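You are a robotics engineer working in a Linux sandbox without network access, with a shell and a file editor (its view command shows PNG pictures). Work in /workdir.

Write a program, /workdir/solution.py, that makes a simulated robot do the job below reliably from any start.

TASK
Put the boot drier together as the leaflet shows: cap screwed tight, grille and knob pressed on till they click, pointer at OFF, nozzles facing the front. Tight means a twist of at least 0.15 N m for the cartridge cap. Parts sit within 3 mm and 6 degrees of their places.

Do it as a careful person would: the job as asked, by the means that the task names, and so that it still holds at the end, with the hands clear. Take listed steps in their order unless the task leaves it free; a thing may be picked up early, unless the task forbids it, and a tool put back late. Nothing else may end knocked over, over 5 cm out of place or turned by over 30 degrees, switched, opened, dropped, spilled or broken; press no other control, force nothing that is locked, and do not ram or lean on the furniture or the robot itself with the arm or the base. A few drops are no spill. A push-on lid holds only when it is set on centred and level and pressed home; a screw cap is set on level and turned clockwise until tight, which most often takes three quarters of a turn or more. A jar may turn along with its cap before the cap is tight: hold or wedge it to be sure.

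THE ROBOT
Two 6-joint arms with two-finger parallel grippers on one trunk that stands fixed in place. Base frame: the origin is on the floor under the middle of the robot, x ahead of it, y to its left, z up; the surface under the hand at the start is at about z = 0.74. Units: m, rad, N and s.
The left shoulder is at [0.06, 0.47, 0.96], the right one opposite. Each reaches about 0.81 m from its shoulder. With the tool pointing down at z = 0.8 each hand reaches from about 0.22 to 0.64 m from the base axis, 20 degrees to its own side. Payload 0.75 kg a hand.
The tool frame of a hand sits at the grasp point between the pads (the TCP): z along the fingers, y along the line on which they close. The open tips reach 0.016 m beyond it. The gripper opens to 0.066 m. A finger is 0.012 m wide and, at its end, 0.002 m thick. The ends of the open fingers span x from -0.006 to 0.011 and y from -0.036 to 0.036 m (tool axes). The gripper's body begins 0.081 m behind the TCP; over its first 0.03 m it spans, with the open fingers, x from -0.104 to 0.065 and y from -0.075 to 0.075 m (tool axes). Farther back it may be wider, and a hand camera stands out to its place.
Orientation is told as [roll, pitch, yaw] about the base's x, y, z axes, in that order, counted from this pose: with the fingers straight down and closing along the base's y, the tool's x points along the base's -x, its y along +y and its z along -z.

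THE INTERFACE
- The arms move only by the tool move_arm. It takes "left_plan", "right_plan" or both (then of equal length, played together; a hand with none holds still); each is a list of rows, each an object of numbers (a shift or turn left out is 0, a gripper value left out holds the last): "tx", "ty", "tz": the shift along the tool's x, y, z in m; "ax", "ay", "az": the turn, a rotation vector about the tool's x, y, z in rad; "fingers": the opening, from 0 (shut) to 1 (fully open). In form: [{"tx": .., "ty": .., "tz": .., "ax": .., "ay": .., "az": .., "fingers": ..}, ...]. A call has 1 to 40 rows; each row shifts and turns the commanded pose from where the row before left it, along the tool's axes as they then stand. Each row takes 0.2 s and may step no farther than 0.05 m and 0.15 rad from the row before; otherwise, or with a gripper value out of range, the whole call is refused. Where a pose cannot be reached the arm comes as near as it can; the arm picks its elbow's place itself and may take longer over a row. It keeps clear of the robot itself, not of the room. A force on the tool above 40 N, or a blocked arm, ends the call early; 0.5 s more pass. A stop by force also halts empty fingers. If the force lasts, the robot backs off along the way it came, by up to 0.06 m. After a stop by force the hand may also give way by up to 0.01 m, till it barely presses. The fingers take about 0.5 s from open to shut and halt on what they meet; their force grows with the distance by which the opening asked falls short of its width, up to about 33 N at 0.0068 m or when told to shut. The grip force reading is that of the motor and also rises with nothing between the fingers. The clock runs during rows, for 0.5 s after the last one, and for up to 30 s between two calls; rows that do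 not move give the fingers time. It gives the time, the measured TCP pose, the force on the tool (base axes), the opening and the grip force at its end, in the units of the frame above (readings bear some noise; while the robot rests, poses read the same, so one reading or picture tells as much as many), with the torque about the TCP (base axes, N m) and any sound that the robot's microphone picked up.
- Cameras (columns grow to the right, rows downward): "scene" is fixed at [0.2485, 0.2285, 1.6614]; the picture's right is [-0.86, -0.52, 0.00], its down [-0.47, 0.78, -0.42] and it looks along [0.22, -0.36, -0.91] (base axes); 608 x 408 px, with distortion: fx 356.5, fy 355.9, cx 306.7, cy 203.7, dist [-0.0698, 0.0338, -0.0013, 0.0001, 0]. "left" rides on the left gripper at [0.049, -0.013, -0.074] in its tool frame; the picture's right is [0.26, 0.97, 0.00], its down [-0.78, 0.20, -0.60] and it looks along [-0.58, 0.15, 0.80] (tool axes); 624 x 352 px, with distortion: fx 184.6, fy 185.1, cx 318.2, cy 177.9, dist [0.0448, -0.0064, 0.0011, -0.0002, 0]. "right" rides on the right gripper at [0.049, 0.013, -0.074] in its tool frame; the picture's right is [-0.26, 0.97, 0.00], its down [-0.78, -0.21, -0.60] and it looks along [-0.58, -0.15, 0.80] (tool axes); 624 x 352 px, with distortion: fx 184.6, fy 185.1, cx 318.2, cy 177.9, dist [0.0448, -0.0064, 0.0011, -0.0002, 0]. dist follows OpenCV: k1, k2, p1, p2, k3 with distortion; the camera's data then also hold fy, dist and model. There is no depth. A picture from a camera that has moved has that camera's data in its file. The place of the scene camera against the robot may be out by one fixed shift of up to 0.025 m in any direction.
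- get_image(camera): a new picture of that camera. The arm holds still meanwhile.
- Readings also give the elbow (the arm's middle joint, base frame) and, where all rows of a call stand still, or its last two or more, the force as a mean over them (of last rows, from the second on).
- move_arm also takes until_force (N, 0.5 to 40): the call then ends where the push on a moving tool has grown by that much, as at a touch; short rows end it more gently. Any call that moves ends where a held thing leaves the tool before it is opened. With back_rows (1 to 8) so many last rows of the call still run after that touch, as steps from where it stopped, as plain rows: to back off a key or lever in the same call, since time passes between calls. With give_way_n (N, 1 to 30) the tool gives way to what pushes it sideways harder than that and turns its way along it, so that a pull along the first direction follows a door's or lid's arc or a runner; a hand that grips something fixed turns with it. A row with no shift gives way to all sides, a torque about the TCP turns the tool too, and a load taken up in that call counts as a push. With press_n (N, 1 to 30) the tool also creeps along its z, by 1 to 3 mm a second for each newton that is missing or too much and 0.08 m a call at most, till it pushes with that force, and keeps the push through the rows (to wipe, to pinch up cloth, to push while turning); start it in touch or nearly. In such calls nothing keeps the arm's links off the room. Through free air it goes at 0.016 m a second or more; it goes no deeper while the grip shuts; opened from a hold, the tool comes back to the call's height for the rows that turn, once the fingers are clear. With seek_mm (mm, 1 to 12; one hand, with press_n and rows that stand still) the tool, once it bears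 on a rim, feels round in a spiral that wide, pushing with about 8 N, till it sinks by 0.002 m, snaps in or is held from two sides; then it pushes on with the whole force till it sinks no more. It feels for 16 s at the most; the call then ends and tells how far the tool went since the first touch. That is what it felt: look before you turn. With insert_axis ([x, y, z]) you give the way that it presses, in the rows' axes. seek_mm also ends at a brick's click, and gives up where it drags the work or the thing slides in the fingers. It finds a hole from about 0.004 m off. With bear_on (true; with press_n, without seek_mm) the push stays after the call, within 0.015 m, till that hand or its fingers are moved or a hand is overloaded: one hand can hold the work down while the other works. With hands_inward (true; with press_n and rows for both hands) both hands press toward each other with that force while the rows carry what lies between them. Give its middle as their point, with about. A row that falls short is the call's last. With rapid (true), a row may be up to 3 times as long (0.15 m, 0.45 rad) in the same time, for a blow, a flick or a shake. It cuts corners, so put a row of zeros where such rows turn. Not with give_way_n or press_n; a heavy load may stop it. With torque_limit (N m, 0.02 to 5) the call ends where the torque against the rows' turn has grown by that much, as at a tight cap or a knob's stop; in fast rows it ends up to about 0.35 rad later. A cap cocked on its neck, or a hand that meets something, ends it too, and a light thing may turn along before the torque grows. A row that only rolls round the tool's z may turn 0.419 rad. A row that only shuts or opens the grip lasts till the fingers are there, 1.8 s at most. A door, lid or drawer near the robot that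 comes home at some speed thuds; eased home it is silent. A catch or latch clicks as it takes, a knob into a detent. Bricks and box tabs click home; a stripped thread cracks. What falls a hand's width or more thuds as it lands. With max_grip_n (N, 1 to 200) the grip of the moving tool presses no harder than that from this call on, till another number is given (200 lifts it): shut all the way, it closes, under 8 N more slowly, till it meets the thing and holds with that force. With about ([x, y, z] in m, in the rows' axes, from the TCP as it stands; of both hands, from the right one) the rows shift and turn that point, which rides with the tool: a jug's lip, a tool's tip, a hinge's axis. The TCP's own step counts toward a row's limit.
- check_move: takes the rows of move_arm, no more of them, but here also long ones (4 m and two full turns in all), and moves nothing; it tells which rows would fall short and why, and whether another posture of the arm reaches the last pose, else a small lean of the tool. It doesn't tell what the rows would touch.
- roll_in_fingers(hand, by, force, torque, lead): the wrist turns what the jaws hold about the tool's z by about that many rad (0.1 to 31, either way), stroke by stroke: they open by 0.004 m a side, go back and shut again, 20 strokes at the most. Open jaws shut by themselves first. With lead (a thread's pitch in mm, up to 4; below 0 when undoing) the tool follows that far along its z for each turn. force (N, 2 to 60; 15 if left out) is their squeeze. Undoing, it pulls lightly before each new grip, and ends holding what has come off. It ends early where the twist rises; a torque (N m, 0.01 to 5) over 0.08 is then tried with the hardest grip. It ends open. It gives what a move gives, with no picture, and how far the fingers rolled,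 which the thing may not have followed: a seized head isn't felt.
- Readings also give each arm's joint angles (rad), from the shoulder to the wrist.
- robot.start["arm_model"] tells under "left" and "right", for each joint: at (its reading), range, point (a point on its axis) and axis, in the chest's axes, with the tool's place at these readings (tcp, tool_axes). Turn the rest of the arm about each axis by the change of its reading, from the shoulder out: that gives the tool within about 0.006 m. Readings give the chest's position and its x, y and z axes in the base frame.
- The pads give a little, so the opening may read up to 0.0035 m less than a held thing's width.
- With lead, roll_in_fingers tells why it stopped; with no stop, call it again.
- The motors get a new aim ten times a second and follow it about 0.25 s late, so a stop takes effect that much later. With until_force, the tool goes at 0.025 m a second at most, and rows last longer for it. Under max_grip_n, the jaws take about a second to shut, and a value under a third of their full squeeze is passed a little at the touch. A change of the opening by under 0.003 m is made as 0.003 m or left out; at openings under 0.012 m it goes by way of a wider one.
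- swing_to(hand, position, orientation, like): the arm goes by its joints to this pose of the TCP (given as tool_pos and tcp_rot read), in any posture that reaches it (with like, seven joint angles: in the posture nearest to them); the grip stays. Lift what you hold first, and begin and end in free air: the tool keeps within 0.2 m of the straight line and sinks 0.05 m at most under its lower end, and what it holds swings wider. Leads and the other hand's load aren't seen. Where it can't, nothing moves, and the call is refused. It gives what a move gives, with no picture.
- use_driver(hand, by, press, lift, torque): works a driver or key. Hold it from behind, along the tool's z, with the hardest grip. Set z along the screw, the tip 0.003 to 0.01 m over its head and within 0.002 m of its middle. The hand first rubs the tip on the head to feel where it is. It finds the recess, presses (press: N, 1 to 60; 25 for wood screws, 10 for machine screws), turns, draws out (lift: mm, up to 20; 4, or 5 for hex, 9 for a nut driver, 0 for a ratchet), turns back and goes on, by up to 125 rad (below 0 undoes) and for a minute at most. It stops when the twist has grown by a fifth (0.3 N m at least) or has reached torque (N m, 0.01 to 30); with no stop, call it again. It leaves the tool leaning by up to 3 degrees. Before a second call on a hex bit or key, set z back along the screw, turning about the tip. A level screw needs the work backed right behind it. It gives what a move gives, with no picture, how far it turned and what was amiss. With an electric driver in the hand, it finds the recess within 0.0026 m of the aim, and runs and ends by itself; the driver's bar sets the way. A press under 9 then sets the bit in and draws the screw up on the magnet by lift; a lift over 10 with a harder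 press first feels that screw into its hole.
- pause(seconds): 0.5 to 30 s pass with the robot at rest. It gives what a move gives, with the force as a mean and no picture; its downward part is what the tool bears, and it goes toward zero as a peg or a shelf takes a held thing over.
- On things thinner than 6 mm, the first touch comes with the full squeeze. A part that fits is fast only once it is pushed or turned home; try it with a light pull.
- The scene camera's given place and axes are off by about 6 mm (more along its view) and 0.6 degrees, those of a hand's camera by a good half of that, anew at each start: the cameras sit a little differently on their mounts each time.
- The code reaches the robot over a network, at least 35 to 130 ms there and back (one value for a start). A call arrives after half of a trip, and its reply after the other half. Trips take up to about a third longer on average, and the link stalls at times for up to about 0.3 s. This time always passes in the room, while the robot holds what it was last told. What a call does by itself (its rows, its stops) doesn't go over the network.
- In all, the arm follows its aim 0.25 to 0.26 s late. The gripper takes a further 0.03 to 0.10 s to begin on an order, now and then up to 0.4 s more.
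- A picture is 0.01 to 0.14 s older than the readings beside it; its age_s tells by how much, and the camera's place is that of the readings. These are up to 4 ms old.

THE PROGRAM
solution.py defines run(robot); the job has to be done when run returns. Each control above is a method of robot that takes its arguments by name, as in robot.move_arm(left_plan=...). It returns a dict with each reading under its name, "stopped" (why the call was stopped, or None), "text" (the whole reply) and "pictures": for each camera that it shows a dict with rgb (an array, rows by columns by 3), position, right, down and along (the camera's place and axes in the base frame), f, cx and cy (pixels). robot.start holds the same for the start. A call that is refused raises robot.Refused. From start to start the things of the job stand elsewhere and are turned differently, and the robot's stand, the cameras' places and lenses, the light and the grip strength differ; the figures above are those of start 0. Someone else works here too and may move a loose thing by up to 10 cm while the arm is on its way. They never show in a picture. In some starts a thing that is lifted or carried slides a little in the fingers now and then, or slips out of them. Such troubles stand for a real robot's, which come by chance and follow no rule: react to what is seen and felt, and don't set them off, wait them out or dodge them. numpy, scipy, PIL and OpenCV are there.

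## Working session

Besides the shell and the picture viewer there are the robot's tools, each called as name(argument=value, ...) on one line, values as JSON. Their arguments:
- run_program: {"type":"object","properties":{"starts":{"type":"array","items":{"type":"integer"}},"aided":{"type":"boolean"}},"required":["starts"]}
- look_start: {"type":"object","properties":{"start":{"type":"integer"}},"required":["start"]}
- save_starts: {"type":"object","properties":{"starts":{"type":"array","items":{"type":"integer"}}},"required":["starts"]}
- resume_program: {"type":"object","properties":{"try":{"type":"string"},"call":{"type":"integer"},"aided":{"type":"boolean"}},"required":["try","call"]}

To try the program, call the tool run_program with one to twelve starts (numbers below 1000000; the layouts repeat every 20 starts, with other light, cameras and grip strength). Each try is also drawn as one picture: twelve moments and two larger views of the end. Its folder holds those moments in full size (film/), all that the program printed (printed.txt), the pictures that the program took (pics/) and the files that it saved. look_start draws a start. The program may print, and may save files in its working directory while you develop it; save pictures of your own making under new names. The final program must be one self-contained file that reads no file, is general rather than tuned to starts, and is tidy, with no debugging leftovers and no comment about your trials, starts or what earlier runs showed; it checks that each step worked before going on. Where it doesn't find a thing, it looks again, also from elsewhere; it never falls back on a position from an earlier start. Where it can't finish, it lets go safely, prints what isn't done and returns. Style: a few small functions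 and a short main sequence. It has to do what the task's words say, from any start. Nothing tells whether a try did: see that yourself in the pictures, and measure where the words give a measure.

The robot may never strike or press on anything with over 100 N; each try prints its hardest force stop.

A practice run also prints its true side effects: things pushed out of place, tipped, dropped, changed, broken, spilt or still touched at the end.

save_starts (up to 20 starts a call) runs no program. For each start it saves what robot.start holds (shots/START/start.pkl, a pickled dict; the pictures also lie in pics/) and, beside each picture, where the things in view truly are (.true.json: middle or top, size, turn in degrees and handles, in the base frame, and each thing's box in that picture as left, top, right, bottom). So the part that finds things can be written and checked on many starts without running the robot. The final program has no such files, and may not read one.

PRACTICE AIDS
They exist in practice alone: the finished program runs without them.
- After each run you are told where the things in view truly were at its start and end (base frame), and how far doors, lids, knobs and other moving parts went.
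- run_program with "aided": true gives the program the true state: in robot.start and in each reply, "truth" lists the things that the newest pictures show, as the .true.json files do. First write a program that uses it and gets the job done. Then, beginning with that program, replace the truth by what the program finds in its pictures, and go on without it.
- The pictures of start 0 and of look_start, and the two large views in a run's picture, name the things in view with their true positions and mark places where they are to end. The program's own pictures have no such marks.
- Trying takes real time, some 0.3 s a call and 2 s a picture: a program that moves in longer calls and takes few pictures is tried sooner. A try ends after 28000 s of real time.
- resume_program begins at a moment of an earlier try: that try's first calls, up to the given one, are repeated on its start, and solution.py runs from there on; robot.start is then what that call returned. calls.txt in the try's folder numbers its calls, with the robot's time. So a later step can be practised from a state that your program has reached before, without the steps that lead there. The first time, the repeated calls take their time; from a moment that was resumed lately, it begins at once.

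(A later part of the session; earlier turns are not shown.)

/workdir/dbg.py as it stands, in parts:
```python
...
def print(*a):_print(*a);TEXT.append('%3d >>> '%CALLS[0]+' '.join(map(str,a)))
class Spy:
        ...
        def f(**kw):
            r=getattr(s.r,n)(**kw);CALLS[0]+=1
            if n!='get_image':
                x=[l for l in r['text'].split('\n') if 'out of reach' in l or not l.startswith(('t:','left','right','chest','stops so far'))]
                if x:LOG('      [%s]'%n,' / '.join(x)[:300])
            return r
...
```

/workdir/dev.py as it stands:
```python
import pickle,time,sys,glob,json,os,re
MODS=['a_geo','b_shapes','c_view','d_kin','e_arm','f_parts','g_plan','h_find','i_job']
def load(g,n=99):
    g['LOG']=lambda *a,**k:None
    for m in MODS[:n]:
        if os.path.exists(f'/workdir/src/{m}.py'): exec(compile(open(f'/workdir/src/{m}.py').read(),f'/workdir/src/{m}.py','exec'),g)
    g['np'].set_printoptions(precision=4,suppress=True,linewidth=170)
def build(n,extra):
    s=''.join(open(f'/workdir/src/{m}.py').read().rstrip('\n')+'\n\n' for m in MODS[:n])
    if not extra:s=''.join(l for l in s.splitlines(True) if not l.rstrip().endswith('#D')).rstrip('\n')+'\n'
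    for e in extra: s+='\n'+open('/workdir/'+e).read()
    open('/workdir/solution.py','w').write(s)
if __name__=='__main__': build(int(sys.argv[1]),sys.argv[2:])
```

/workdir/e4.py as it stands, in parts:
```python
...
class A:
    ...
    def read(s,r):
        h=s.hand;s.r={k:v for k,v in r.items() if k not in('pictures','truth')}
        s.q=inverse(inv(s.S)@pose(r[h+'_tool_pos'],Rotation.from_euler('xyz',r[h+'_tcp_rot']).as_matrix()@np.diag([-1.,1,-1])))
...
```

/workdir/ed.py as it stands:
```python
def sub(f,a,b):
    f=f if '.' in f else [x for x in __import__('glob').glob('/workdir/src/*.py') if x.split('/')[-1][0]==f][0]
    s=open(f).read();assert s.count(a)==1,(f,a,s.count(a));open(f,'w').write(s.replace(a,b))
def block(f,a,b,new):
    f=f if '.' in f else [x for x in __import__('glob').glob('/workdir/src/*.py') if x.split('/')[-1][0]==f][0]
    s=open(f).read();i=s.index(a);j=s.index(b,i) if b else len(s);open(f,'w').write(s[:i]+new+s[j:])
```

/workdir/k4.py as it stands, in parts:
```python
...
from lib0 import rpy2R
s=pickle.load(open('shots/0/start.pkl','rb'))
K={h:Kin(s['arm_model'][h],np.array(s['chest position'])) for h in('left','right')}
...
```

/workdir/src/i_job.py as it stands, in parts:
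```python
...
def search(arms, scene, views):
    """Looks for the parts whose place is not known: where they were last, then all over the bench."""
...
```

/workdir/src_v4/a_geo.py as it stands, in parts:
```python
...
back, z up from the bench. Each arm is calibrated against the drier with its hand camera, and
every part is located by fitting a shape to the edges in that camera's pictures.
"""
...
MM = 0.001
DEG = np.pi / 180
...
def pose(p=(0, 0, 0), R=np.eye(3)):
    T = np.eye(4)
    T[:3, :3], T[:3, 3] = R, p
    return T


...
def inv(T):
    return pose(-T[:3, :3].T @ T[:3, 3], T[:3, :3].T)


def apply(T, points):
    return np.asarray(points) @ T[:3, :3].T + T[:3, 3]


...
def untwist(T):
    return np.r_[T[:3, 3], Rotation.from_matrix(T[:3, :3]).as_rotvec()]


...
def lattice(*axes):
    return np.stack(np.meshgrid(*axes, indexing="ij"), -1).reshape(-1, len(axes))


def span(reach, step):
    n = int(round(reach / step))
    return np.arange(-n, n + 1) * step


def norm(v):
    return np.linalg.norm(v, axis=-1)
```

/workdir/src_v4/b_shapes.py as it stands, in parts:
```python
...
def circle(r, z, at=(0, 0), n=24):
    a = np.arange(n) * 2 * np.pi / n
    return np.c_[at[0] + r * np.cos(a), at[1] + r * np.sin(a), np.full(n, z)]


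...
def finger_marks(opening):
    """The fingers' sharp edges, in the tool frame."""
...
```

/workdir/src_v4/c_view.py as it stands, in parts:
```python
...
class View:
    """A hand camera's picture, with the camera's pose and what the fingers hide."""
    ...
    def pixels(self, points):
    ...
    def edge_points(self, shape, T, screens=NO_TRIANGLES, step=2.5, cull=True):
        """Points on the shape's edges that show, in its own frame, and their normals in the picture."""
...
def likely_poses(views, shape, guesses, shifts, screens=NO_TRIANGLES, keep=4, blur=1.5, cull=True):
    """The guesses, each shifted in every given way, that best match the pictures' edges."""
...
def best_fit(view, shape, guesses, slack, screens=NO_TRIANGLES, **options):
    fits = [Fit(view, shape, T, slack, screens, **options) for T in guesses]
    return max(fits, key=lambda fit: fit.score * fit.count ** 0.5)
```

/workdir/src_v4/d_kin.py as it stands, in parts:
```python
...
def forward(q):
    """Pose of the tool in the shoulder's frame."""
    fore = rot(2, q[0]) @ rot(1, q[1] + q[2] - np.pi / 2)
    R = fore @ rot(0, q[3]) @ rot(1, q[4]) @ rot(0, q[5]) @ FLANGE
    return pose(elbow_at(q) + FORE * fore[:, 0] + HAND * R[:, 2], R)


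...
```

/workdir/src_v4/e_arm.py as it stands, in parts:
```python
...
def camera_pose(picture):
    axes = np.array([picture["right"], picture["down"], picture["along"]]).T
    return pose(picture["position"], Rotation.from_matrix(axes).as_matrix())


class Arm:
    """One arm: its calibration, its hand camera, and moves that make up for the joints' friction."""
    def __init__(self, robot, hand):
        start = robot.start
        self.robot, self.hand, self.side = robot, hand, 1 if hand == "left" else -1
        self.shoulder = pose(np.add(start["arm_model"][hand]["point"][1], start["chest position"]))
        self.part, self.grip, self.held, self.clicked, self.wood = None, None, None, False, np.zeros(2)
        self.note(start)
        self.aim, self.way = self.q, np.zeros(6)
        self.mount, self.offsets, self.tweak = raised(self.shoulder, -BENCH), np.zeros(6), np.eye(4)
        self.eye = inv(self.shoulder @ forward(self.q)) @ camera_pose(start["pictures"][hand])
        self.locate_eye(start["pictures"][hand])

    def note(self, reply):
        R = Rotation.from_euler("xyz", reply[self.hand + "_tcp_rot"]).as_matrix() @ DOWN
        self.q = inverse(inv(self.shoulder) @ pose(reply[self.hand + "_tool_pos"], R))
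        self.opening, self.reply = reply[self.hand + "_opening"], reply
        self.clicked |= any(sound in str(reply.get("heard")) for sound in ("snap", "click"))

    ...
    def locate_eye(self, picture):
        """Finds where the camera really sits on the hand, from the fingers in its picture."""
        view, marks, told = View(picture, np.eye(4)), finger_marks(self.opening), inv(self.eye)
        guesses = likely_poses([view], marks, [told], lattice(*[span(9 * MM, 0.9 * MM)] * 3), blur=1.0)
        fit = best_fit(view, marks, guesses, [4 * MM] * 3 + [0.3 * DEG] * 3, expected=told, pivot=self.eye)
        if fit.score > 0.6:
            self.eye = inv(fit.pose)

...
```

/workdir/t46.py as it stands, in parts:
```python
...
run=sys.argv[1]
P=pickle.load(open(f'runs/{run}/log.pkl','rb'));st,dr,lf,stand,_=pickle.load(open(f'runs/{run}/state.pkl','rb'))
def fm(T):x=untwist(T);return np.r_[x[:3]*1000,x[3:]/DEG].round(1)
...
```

```bash
cd /workdir && cat > t47.py <<'E'
from dev import *
from PIL import Image
load(globals(),9)
def fm(T):x=untwist(T);return np.r_[x[:3]*1000,x[3:]/DEG].round(1)
def rd(f):
    d=json.load(open(f[:-4]+'.json'));d['rgb']=np.asarray(Image.open(f).convert('RGB'));return d
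S=pickle.load(open('shots/0/start.pkl','rb'))
class R: start=S
told0={}
for h in('left','right'):
    a=Arm.__new__(Arm);a.hand=h;a.clicked=False;a.shoulder=pose(np.add(S["arm_model"][h]["point"][1],S["chest position"]));a.note(S)
    told0[h]=inv(a.shoulder@forward(a.q))@camera_pose(S['pictures'][h]);print(h,fm(told0[h]))
def loc(picture,eye,rng=9):
    view,marks,told=View(picture,np.eye(4)),finger_marks(0.066),inv(eye)
    guesses=likely_poses([view],marks,[told],lattice(*[span(rng*MM,0.9*MM)]*3),blur=1.0)
    fit=best_fit(view,marks,guesses,[4*MM]*3+[0.3*DEG]*3,expected=told,pivot=eye)
    return fit.score,inv(fit.pose)
if __name__=='__main__':
  for run in sys.argv[1:]:
    st=pickle.load(open(f'{run}/state.pkl','rb'))[0]
    for h,s in zip(('left','right'),st):
        F=sorted(glob.glob(f'{run}/pics/*_{h}.png'));P=[rd(f) for f in F]
        res=[loc(p,told0[h]) for p in P[:8]]
        mean=dict(P[0],rgb=np.mean([p['rgb'] for p in P[:8]],0));m=loc(mean,told0[h])
        print(run[5:],h[0],'used',fm(inv(told0[h])@s['eye']),'mean %.2f'%m[0],fm(inv(told0[h])@m[1]),' '.join('%.2f/%.1f'%(sc,norm((T-m[1])[:3,3])/MM) for sc,T in res),flush=True)
E
python3 t47.py runs/030_start159 runs/030_start152 runs/030_start160; python3 - <<'E'
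import cv2,numpy as np
cv2.imwrite('/workdir/v/a.png',np.hstack([cv2.imread(f'/workdir/runs/030_start159/pics/000_{h}.png') for h in('left','right')]))
E
```

```text
left [ 49.  -12.9 -75.4 -31.2 -24.   72.4]
right [ 49.   14.  -73.9 -25.7 -33.4 100.8]
030_start159 l used [-0.2  0.3 -0.2  0.1 -0.1  0.1] mean 0.61 [-2.4  4.2  6.5 -0.3  0.9 -0.3] 0.59/0.2 0.60/0.2 0.55/1.1 0.58/0.1 0.56/0.8 0.61/0.1 0.59/0.1 0.56/0.1
030_start159 r used [-0.5 -0.6  2.1  0.3 -0.   0.2] mean 0.92 [-0.7 -0.6  2.   0.3  0.   0.1] 0.85/0.2 0.89/0.1 0.85/0.2 0.83/0.1 0.81/0.1 0.86/0.2 0.92/0.2 0.90/0.1
030_start152 l used [-0.  -1.5  1.9 -0.1 -0.3  0. ] mean 0.95 [-0.1 -1.6  1.8 -0.1 -0.3  0. ] 0.91/0.1 0.97/0.0 0.89/0.0 0.85/0.1 0.89/0.1 0.94/0.0 0.95/0.1 0.88/0.1
030_start152 r used [-2.3  2.4 -2.6 -0.1 -0.1  0.4] mean 0.93 [-2.4  2.4 -2.7 -0.1 -0.1  0.4] 0.88/0.1 0.92/0.1 0.83/0.2 0.84/0.1 0.81/0.2 0.91/0.1 0.90/0.1 0.85/0.2
030_start160 l used [-0.8 -0.8  3.5 -0.1 -0.3  0. ] mean 0.95 [-0.8 -0.9  3.4 -0.  -0.3  0. ] 0.88/0.1 0.92/0.0 0.84/0.1 0.84/0.1 0.89/0.1 0.90/0.1 0.95/0.1 0.86/0.1
030_start160 r used [ 1.9  0.6 -0.2  0.   0.2  0.1] mean 0.96 [ 1.8  0.6 -0.3  0.   0.2  0.1] 0.88/0.1 0.95/0.1 0.89/0.2 0.85/0.1 0.87/0.0 0.93/0.0 0.94/0.0 0.89/0.1
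```

View /workdir/v/a.png

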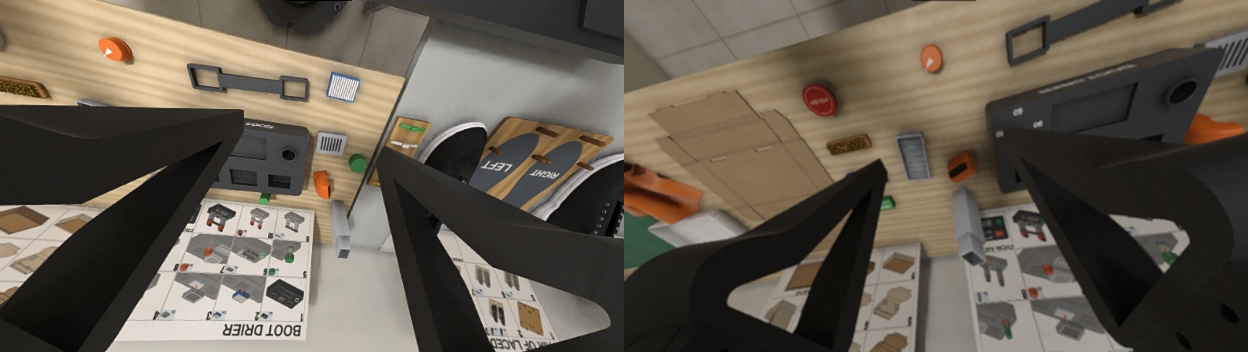

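```bash
cd /workdir && cat > t48.py <<'E'
exec(open('t47.py').read().split("if __name__")[0])
p=rd('runs/030_start159/pics/005_left.png');eye=told0['left']
view,marks,told=View(p,np.eye(4)),finger_marks(0.066),inv(eye)
out=[]
for rng,step,keep,sl,re in((9,.9,4,[4*MM]*3+[0.3*DEG]*3,(4,3,2,2)),(15,1,4,[4*MM]*3+[0.3*DEG]*3,(4,3,2,2)),(15,1,4,[4*MM]*3+[0.4*DEG]*3,(8,6,4,3,2,2)),(15,1,4,[6*MM]*3+[1*DEG]*3,(8,6,4,3,2,2))):
    t=time.time();guesses=likely_poses([view],marks,[told],lattice(*[span(rng*MM,step*MM)]*3),blur=1.0)
    print([fm(inv(eye)@inv(g))[:3] for g in guesses])
    fit=best_fit(view,marks,guesses,sl,expected=told,pivot=eye,reaches=re);print(rng,'%.2f'%fit.score,fit.count,fm(inv(eye)@inv(fit.pose)),time.time()-t)
    im=(255*(cv2.resize(p['rgb'],None,fx=2,fy=2,interpolation=cv2.INTER_CUBIC)/255)**0.5).astype(np.uint8)
    pts,_=view.edge_points(marks,fit.pose)
    for u in view.pixels(apply(fit.pose,pts)):cv2.circle(im,tuple(np.rint(u*2+.5).astype(int)),1,(255,255,0),-1)
    out.append(im[150:])
cv2.imwrite('v/a.png',np.vstack([out[0],out[-1]])[...,::-1])
E
python3 t48.py
```

```text
left [ 49.  -12.9 -75.4 -31.2 -24.   72.4]
right [ 49.   14.  -73.9 -25.7 -33.4 100.8]
[array([-0.9,  4.5,  6.3]), array([5.4, 5.4, 4.5])]
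9 0.60 492 [-2.3  4.3  6.5 -0.2  0.9 -0.2] 0.32715725898742676
[array([ 1.,  2., 15.]), array([ 2.,  4., 12.])]
15 0.94 602 [ 1.6  2.3 13.9 -0.2  0.   0.3] 0.5130171775817871
[array([ 1.,  2., 15.]), array([ 2.,  4., 12.])]
15 0.94 602 [ 1.6  2.3 13.9 -0.2  0.   0.3] 0.5227251052856445
[array([ 1.,  2., 15.]), array([ 2.,  4., 12.])]
15 0.94 602 [ 1.6  2.3 13.9 -0.2  0.   0.3] 0.5414667129516602
```

View /workdir/v/a.png

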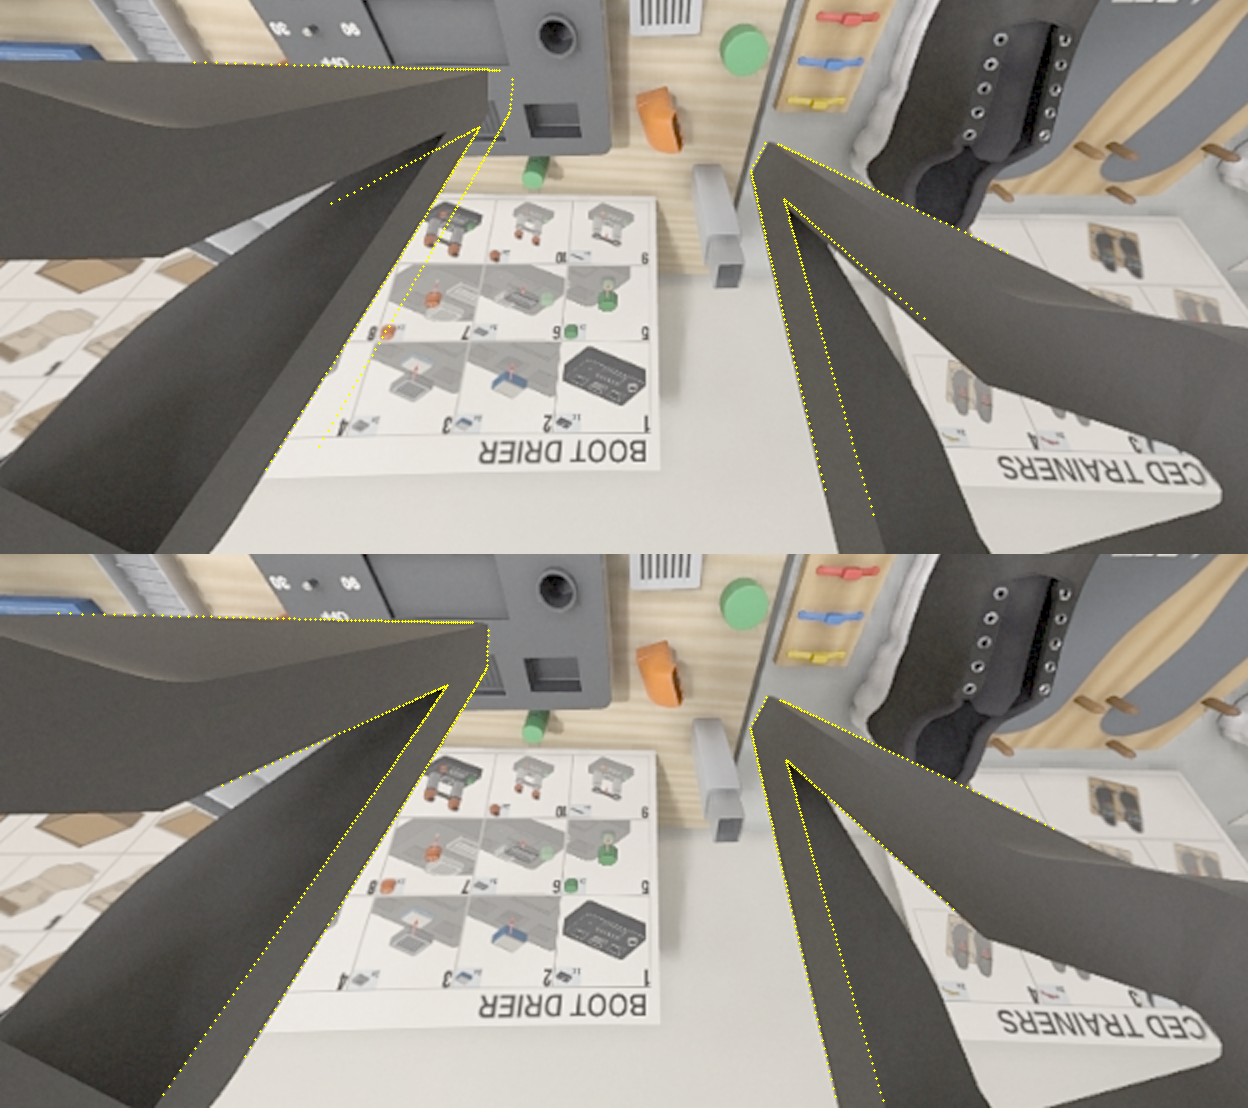

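```bash
cd /workdir && cat > e21.py <<'E'
from ed import *
sub('e','''        guesses = likely_poses([view], marks, [told], lattice(*[span(9 * MM, 0.9 * MM)] * 3), blur=1.0)
        fit = best_fit(view, marks, guesses, [4 * MM] * 3 + [0.3 * DEG] * 3, expected=told, pivot=self.eye)
''','''        shifts = lattice(span(12 * MM, MM), span(12 * MM, MM), span(27 * MM, 1.5 * MM))
        fit = best_fit(view, marks, likely_poses([view], marks, [told], shifts, blur=1.0),
                       [4 * MM, 4 * MM, 8 * MM] + [0.3 * DEG] * 3, expected=told, pivot=self.eye)
''')
E
python3 e21.py; cat > t49.py <<'E'
exec(open('t47.py').read().split("if __name__")[0])
seen=set();rows=[]
for f in sorted(glob.glob('runs/*/pics/000_left.png')+glob.glob('runs/*/pics/000_right.png')+glob.glob('shots/*/pics/000_left.png')+glob.glob('shots/*/pics/000_right.png')):
    h='left' if 'left' in f else 'right';n=re.search(r'(?:start|shots/)(\d+)',f).group(1)
    if (n,h) in seen:continue
    seen.add((n,h));p=rd(f);eye=told0[h]
    view,marks,told=View(p,np.eye(4)),finger_marks(0.066),inv(eye)
    shifts = lattice(span(12 * MM, MM), span(12 * MM, MM), span(27 * MM, 1.5 * MM))
    fit = best_fit(view, marks, likely_poses([view], marks, [told], shifts, blur=1.0),[4 * MM, 4 * MM, 8 * MM] + [0.3 * DEG] * 3, expected=told, pivot=eye)
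    x=fm(inv(eye)@inv(fit.pose));rows.append(np.r_[fit.score,x])
    if fit.score<0.8 or np.abs(x[:3]).max()>7:print(f,'%.2f'%fit.score,x)
rows=np.array(rows);print(len(rows),rows.mean(0),rows.std(0),np.abs(rows).max(0),rows.min(0))
E
python3 t49.py
```

```text
left [ 49.  -12.9 -75.4 -31.2 -24.   72.4]
right [ 49.   14.  -73.9 -25.7 -33.4 100.8]
runs/002_start1/pics/000_left.png 0.78 [-1.6  1.3  2.2 -0.  -0.3 -0.4]
runs/002_start1/pics/000_right.png 0.77 [-4.1  0.9  0.5  0.   0.1  0.2]
runs/015_start23/pics/000_right.png 0.90 [-2.3  2.8  7.7 -0.2  0.2 -0. ]
runs/015_start30/pics/000_left.png 0.92 [ 0.4  0.8  7.8  0.1 -0.1 -0.2]
runs/016_start40/pics/000_right.png 0.86 [-3.1  1.9  8.5 -0.   0.  -0.3]
runs/016_start41/pics/000_left.png 0.88 [-2.7 -1.   7.6 -0.   0.3  0.1]
runs/016_start41/pics/000_right.png 0.86 [-1.5 -2.2  7.2  0.3  0.3  0.3]
runs/016_start42/pics/000_left.png 0.95 [ 3.4 -0.9 10.4 -0.1  0.2 -0.1]
runs/019_start63/pics/000_right.png 0.90 [ 1.1  0.1 -7.1  0.1  0.4  0.1]
runs/019_start79/pics/000_right.png 0.91 [ 0.4  3.  -7.3  0.  -0.1 -0.1]
runs/020_start65/pics/000_left.png 0.83 [ 0.   1.1  7.3 -0.3 -0.3 -0. ]
runs/020_start69/pics/000_left.png 0.91 [ 2.   2.6  7.9  0.1 -0.2  0.2]
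runs/020_start71/pics/000_left.png 0.95 [-0.3 -1.3  7.1  0.3 -0.2 -0.1]
runs/023_start82/pics/000_right.png 0.85 [-0.9  3.   9.4 -0.   0.3 -0.1]
runs/024_start108/pics/000_left.png 0.89 [-2.7 -1.4  8.7  0.1  0.1  0. ]
runs/024_start118/pics/000_right.png 0.84 [-0.6 -3.   8.7 -0.1  0.   0.2]
runs/025_start120/pics/000_left.png 0.84 [ 0.7  0.4  7.3  0.1 -0.1  0.2]
runs/025_start124/pics/000_right.png 0.93 [-3.  -1.8  9.4 -0.2 -0.1  0.1]
runs/025_start126/pics/000_left.png 0.88 [ 2.7  1.9  7.8  0.1  0.1 -0.1]
runs/028_start141/pics/000_right.png 0.91 [-0.4 -1.6 13.4  0.2  0.3  0.1]
runs/029_start148/pics/000_right.png 0.92 [-3.5  1.7  8.9 -0.   0.4 -0.1]
runs/029_start151/pics/000_left.png 0.85 [ 1.2  1.8 10.9  0.1 -0.1  0.5]
runs/030_start159/pics/000_left.png 0.94 [ 1.7  2.3 13.9 -0.2  0.   0.3]
shots/15/pics/000_left.png 0.92 [ 0.4  2.4  7.3  0.  -0.1  0.1]
shots/19/pics/000_left.png 0.92 [ 0.4 -0.   8.1  0.1 -0.   0.1]
shots/9/pics/000_left.png 0.93 [-1.4 -0.3  8.8 -0.2 -0.   0.1]
208 [ 0.9072 -0.5043  0.6572  1.3649  0.0312  0.0486  0.0476] [0.0397 2.1439 2.196  4.0917 0.1627 0.1904 0.1936] [ 0.973  5.5    5.4   13.9    0.4    0.6    0.7  ] [ 0.7657 -5.5    -5.4    -7.3    -0.3    -0.4    -0.4   ]
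```

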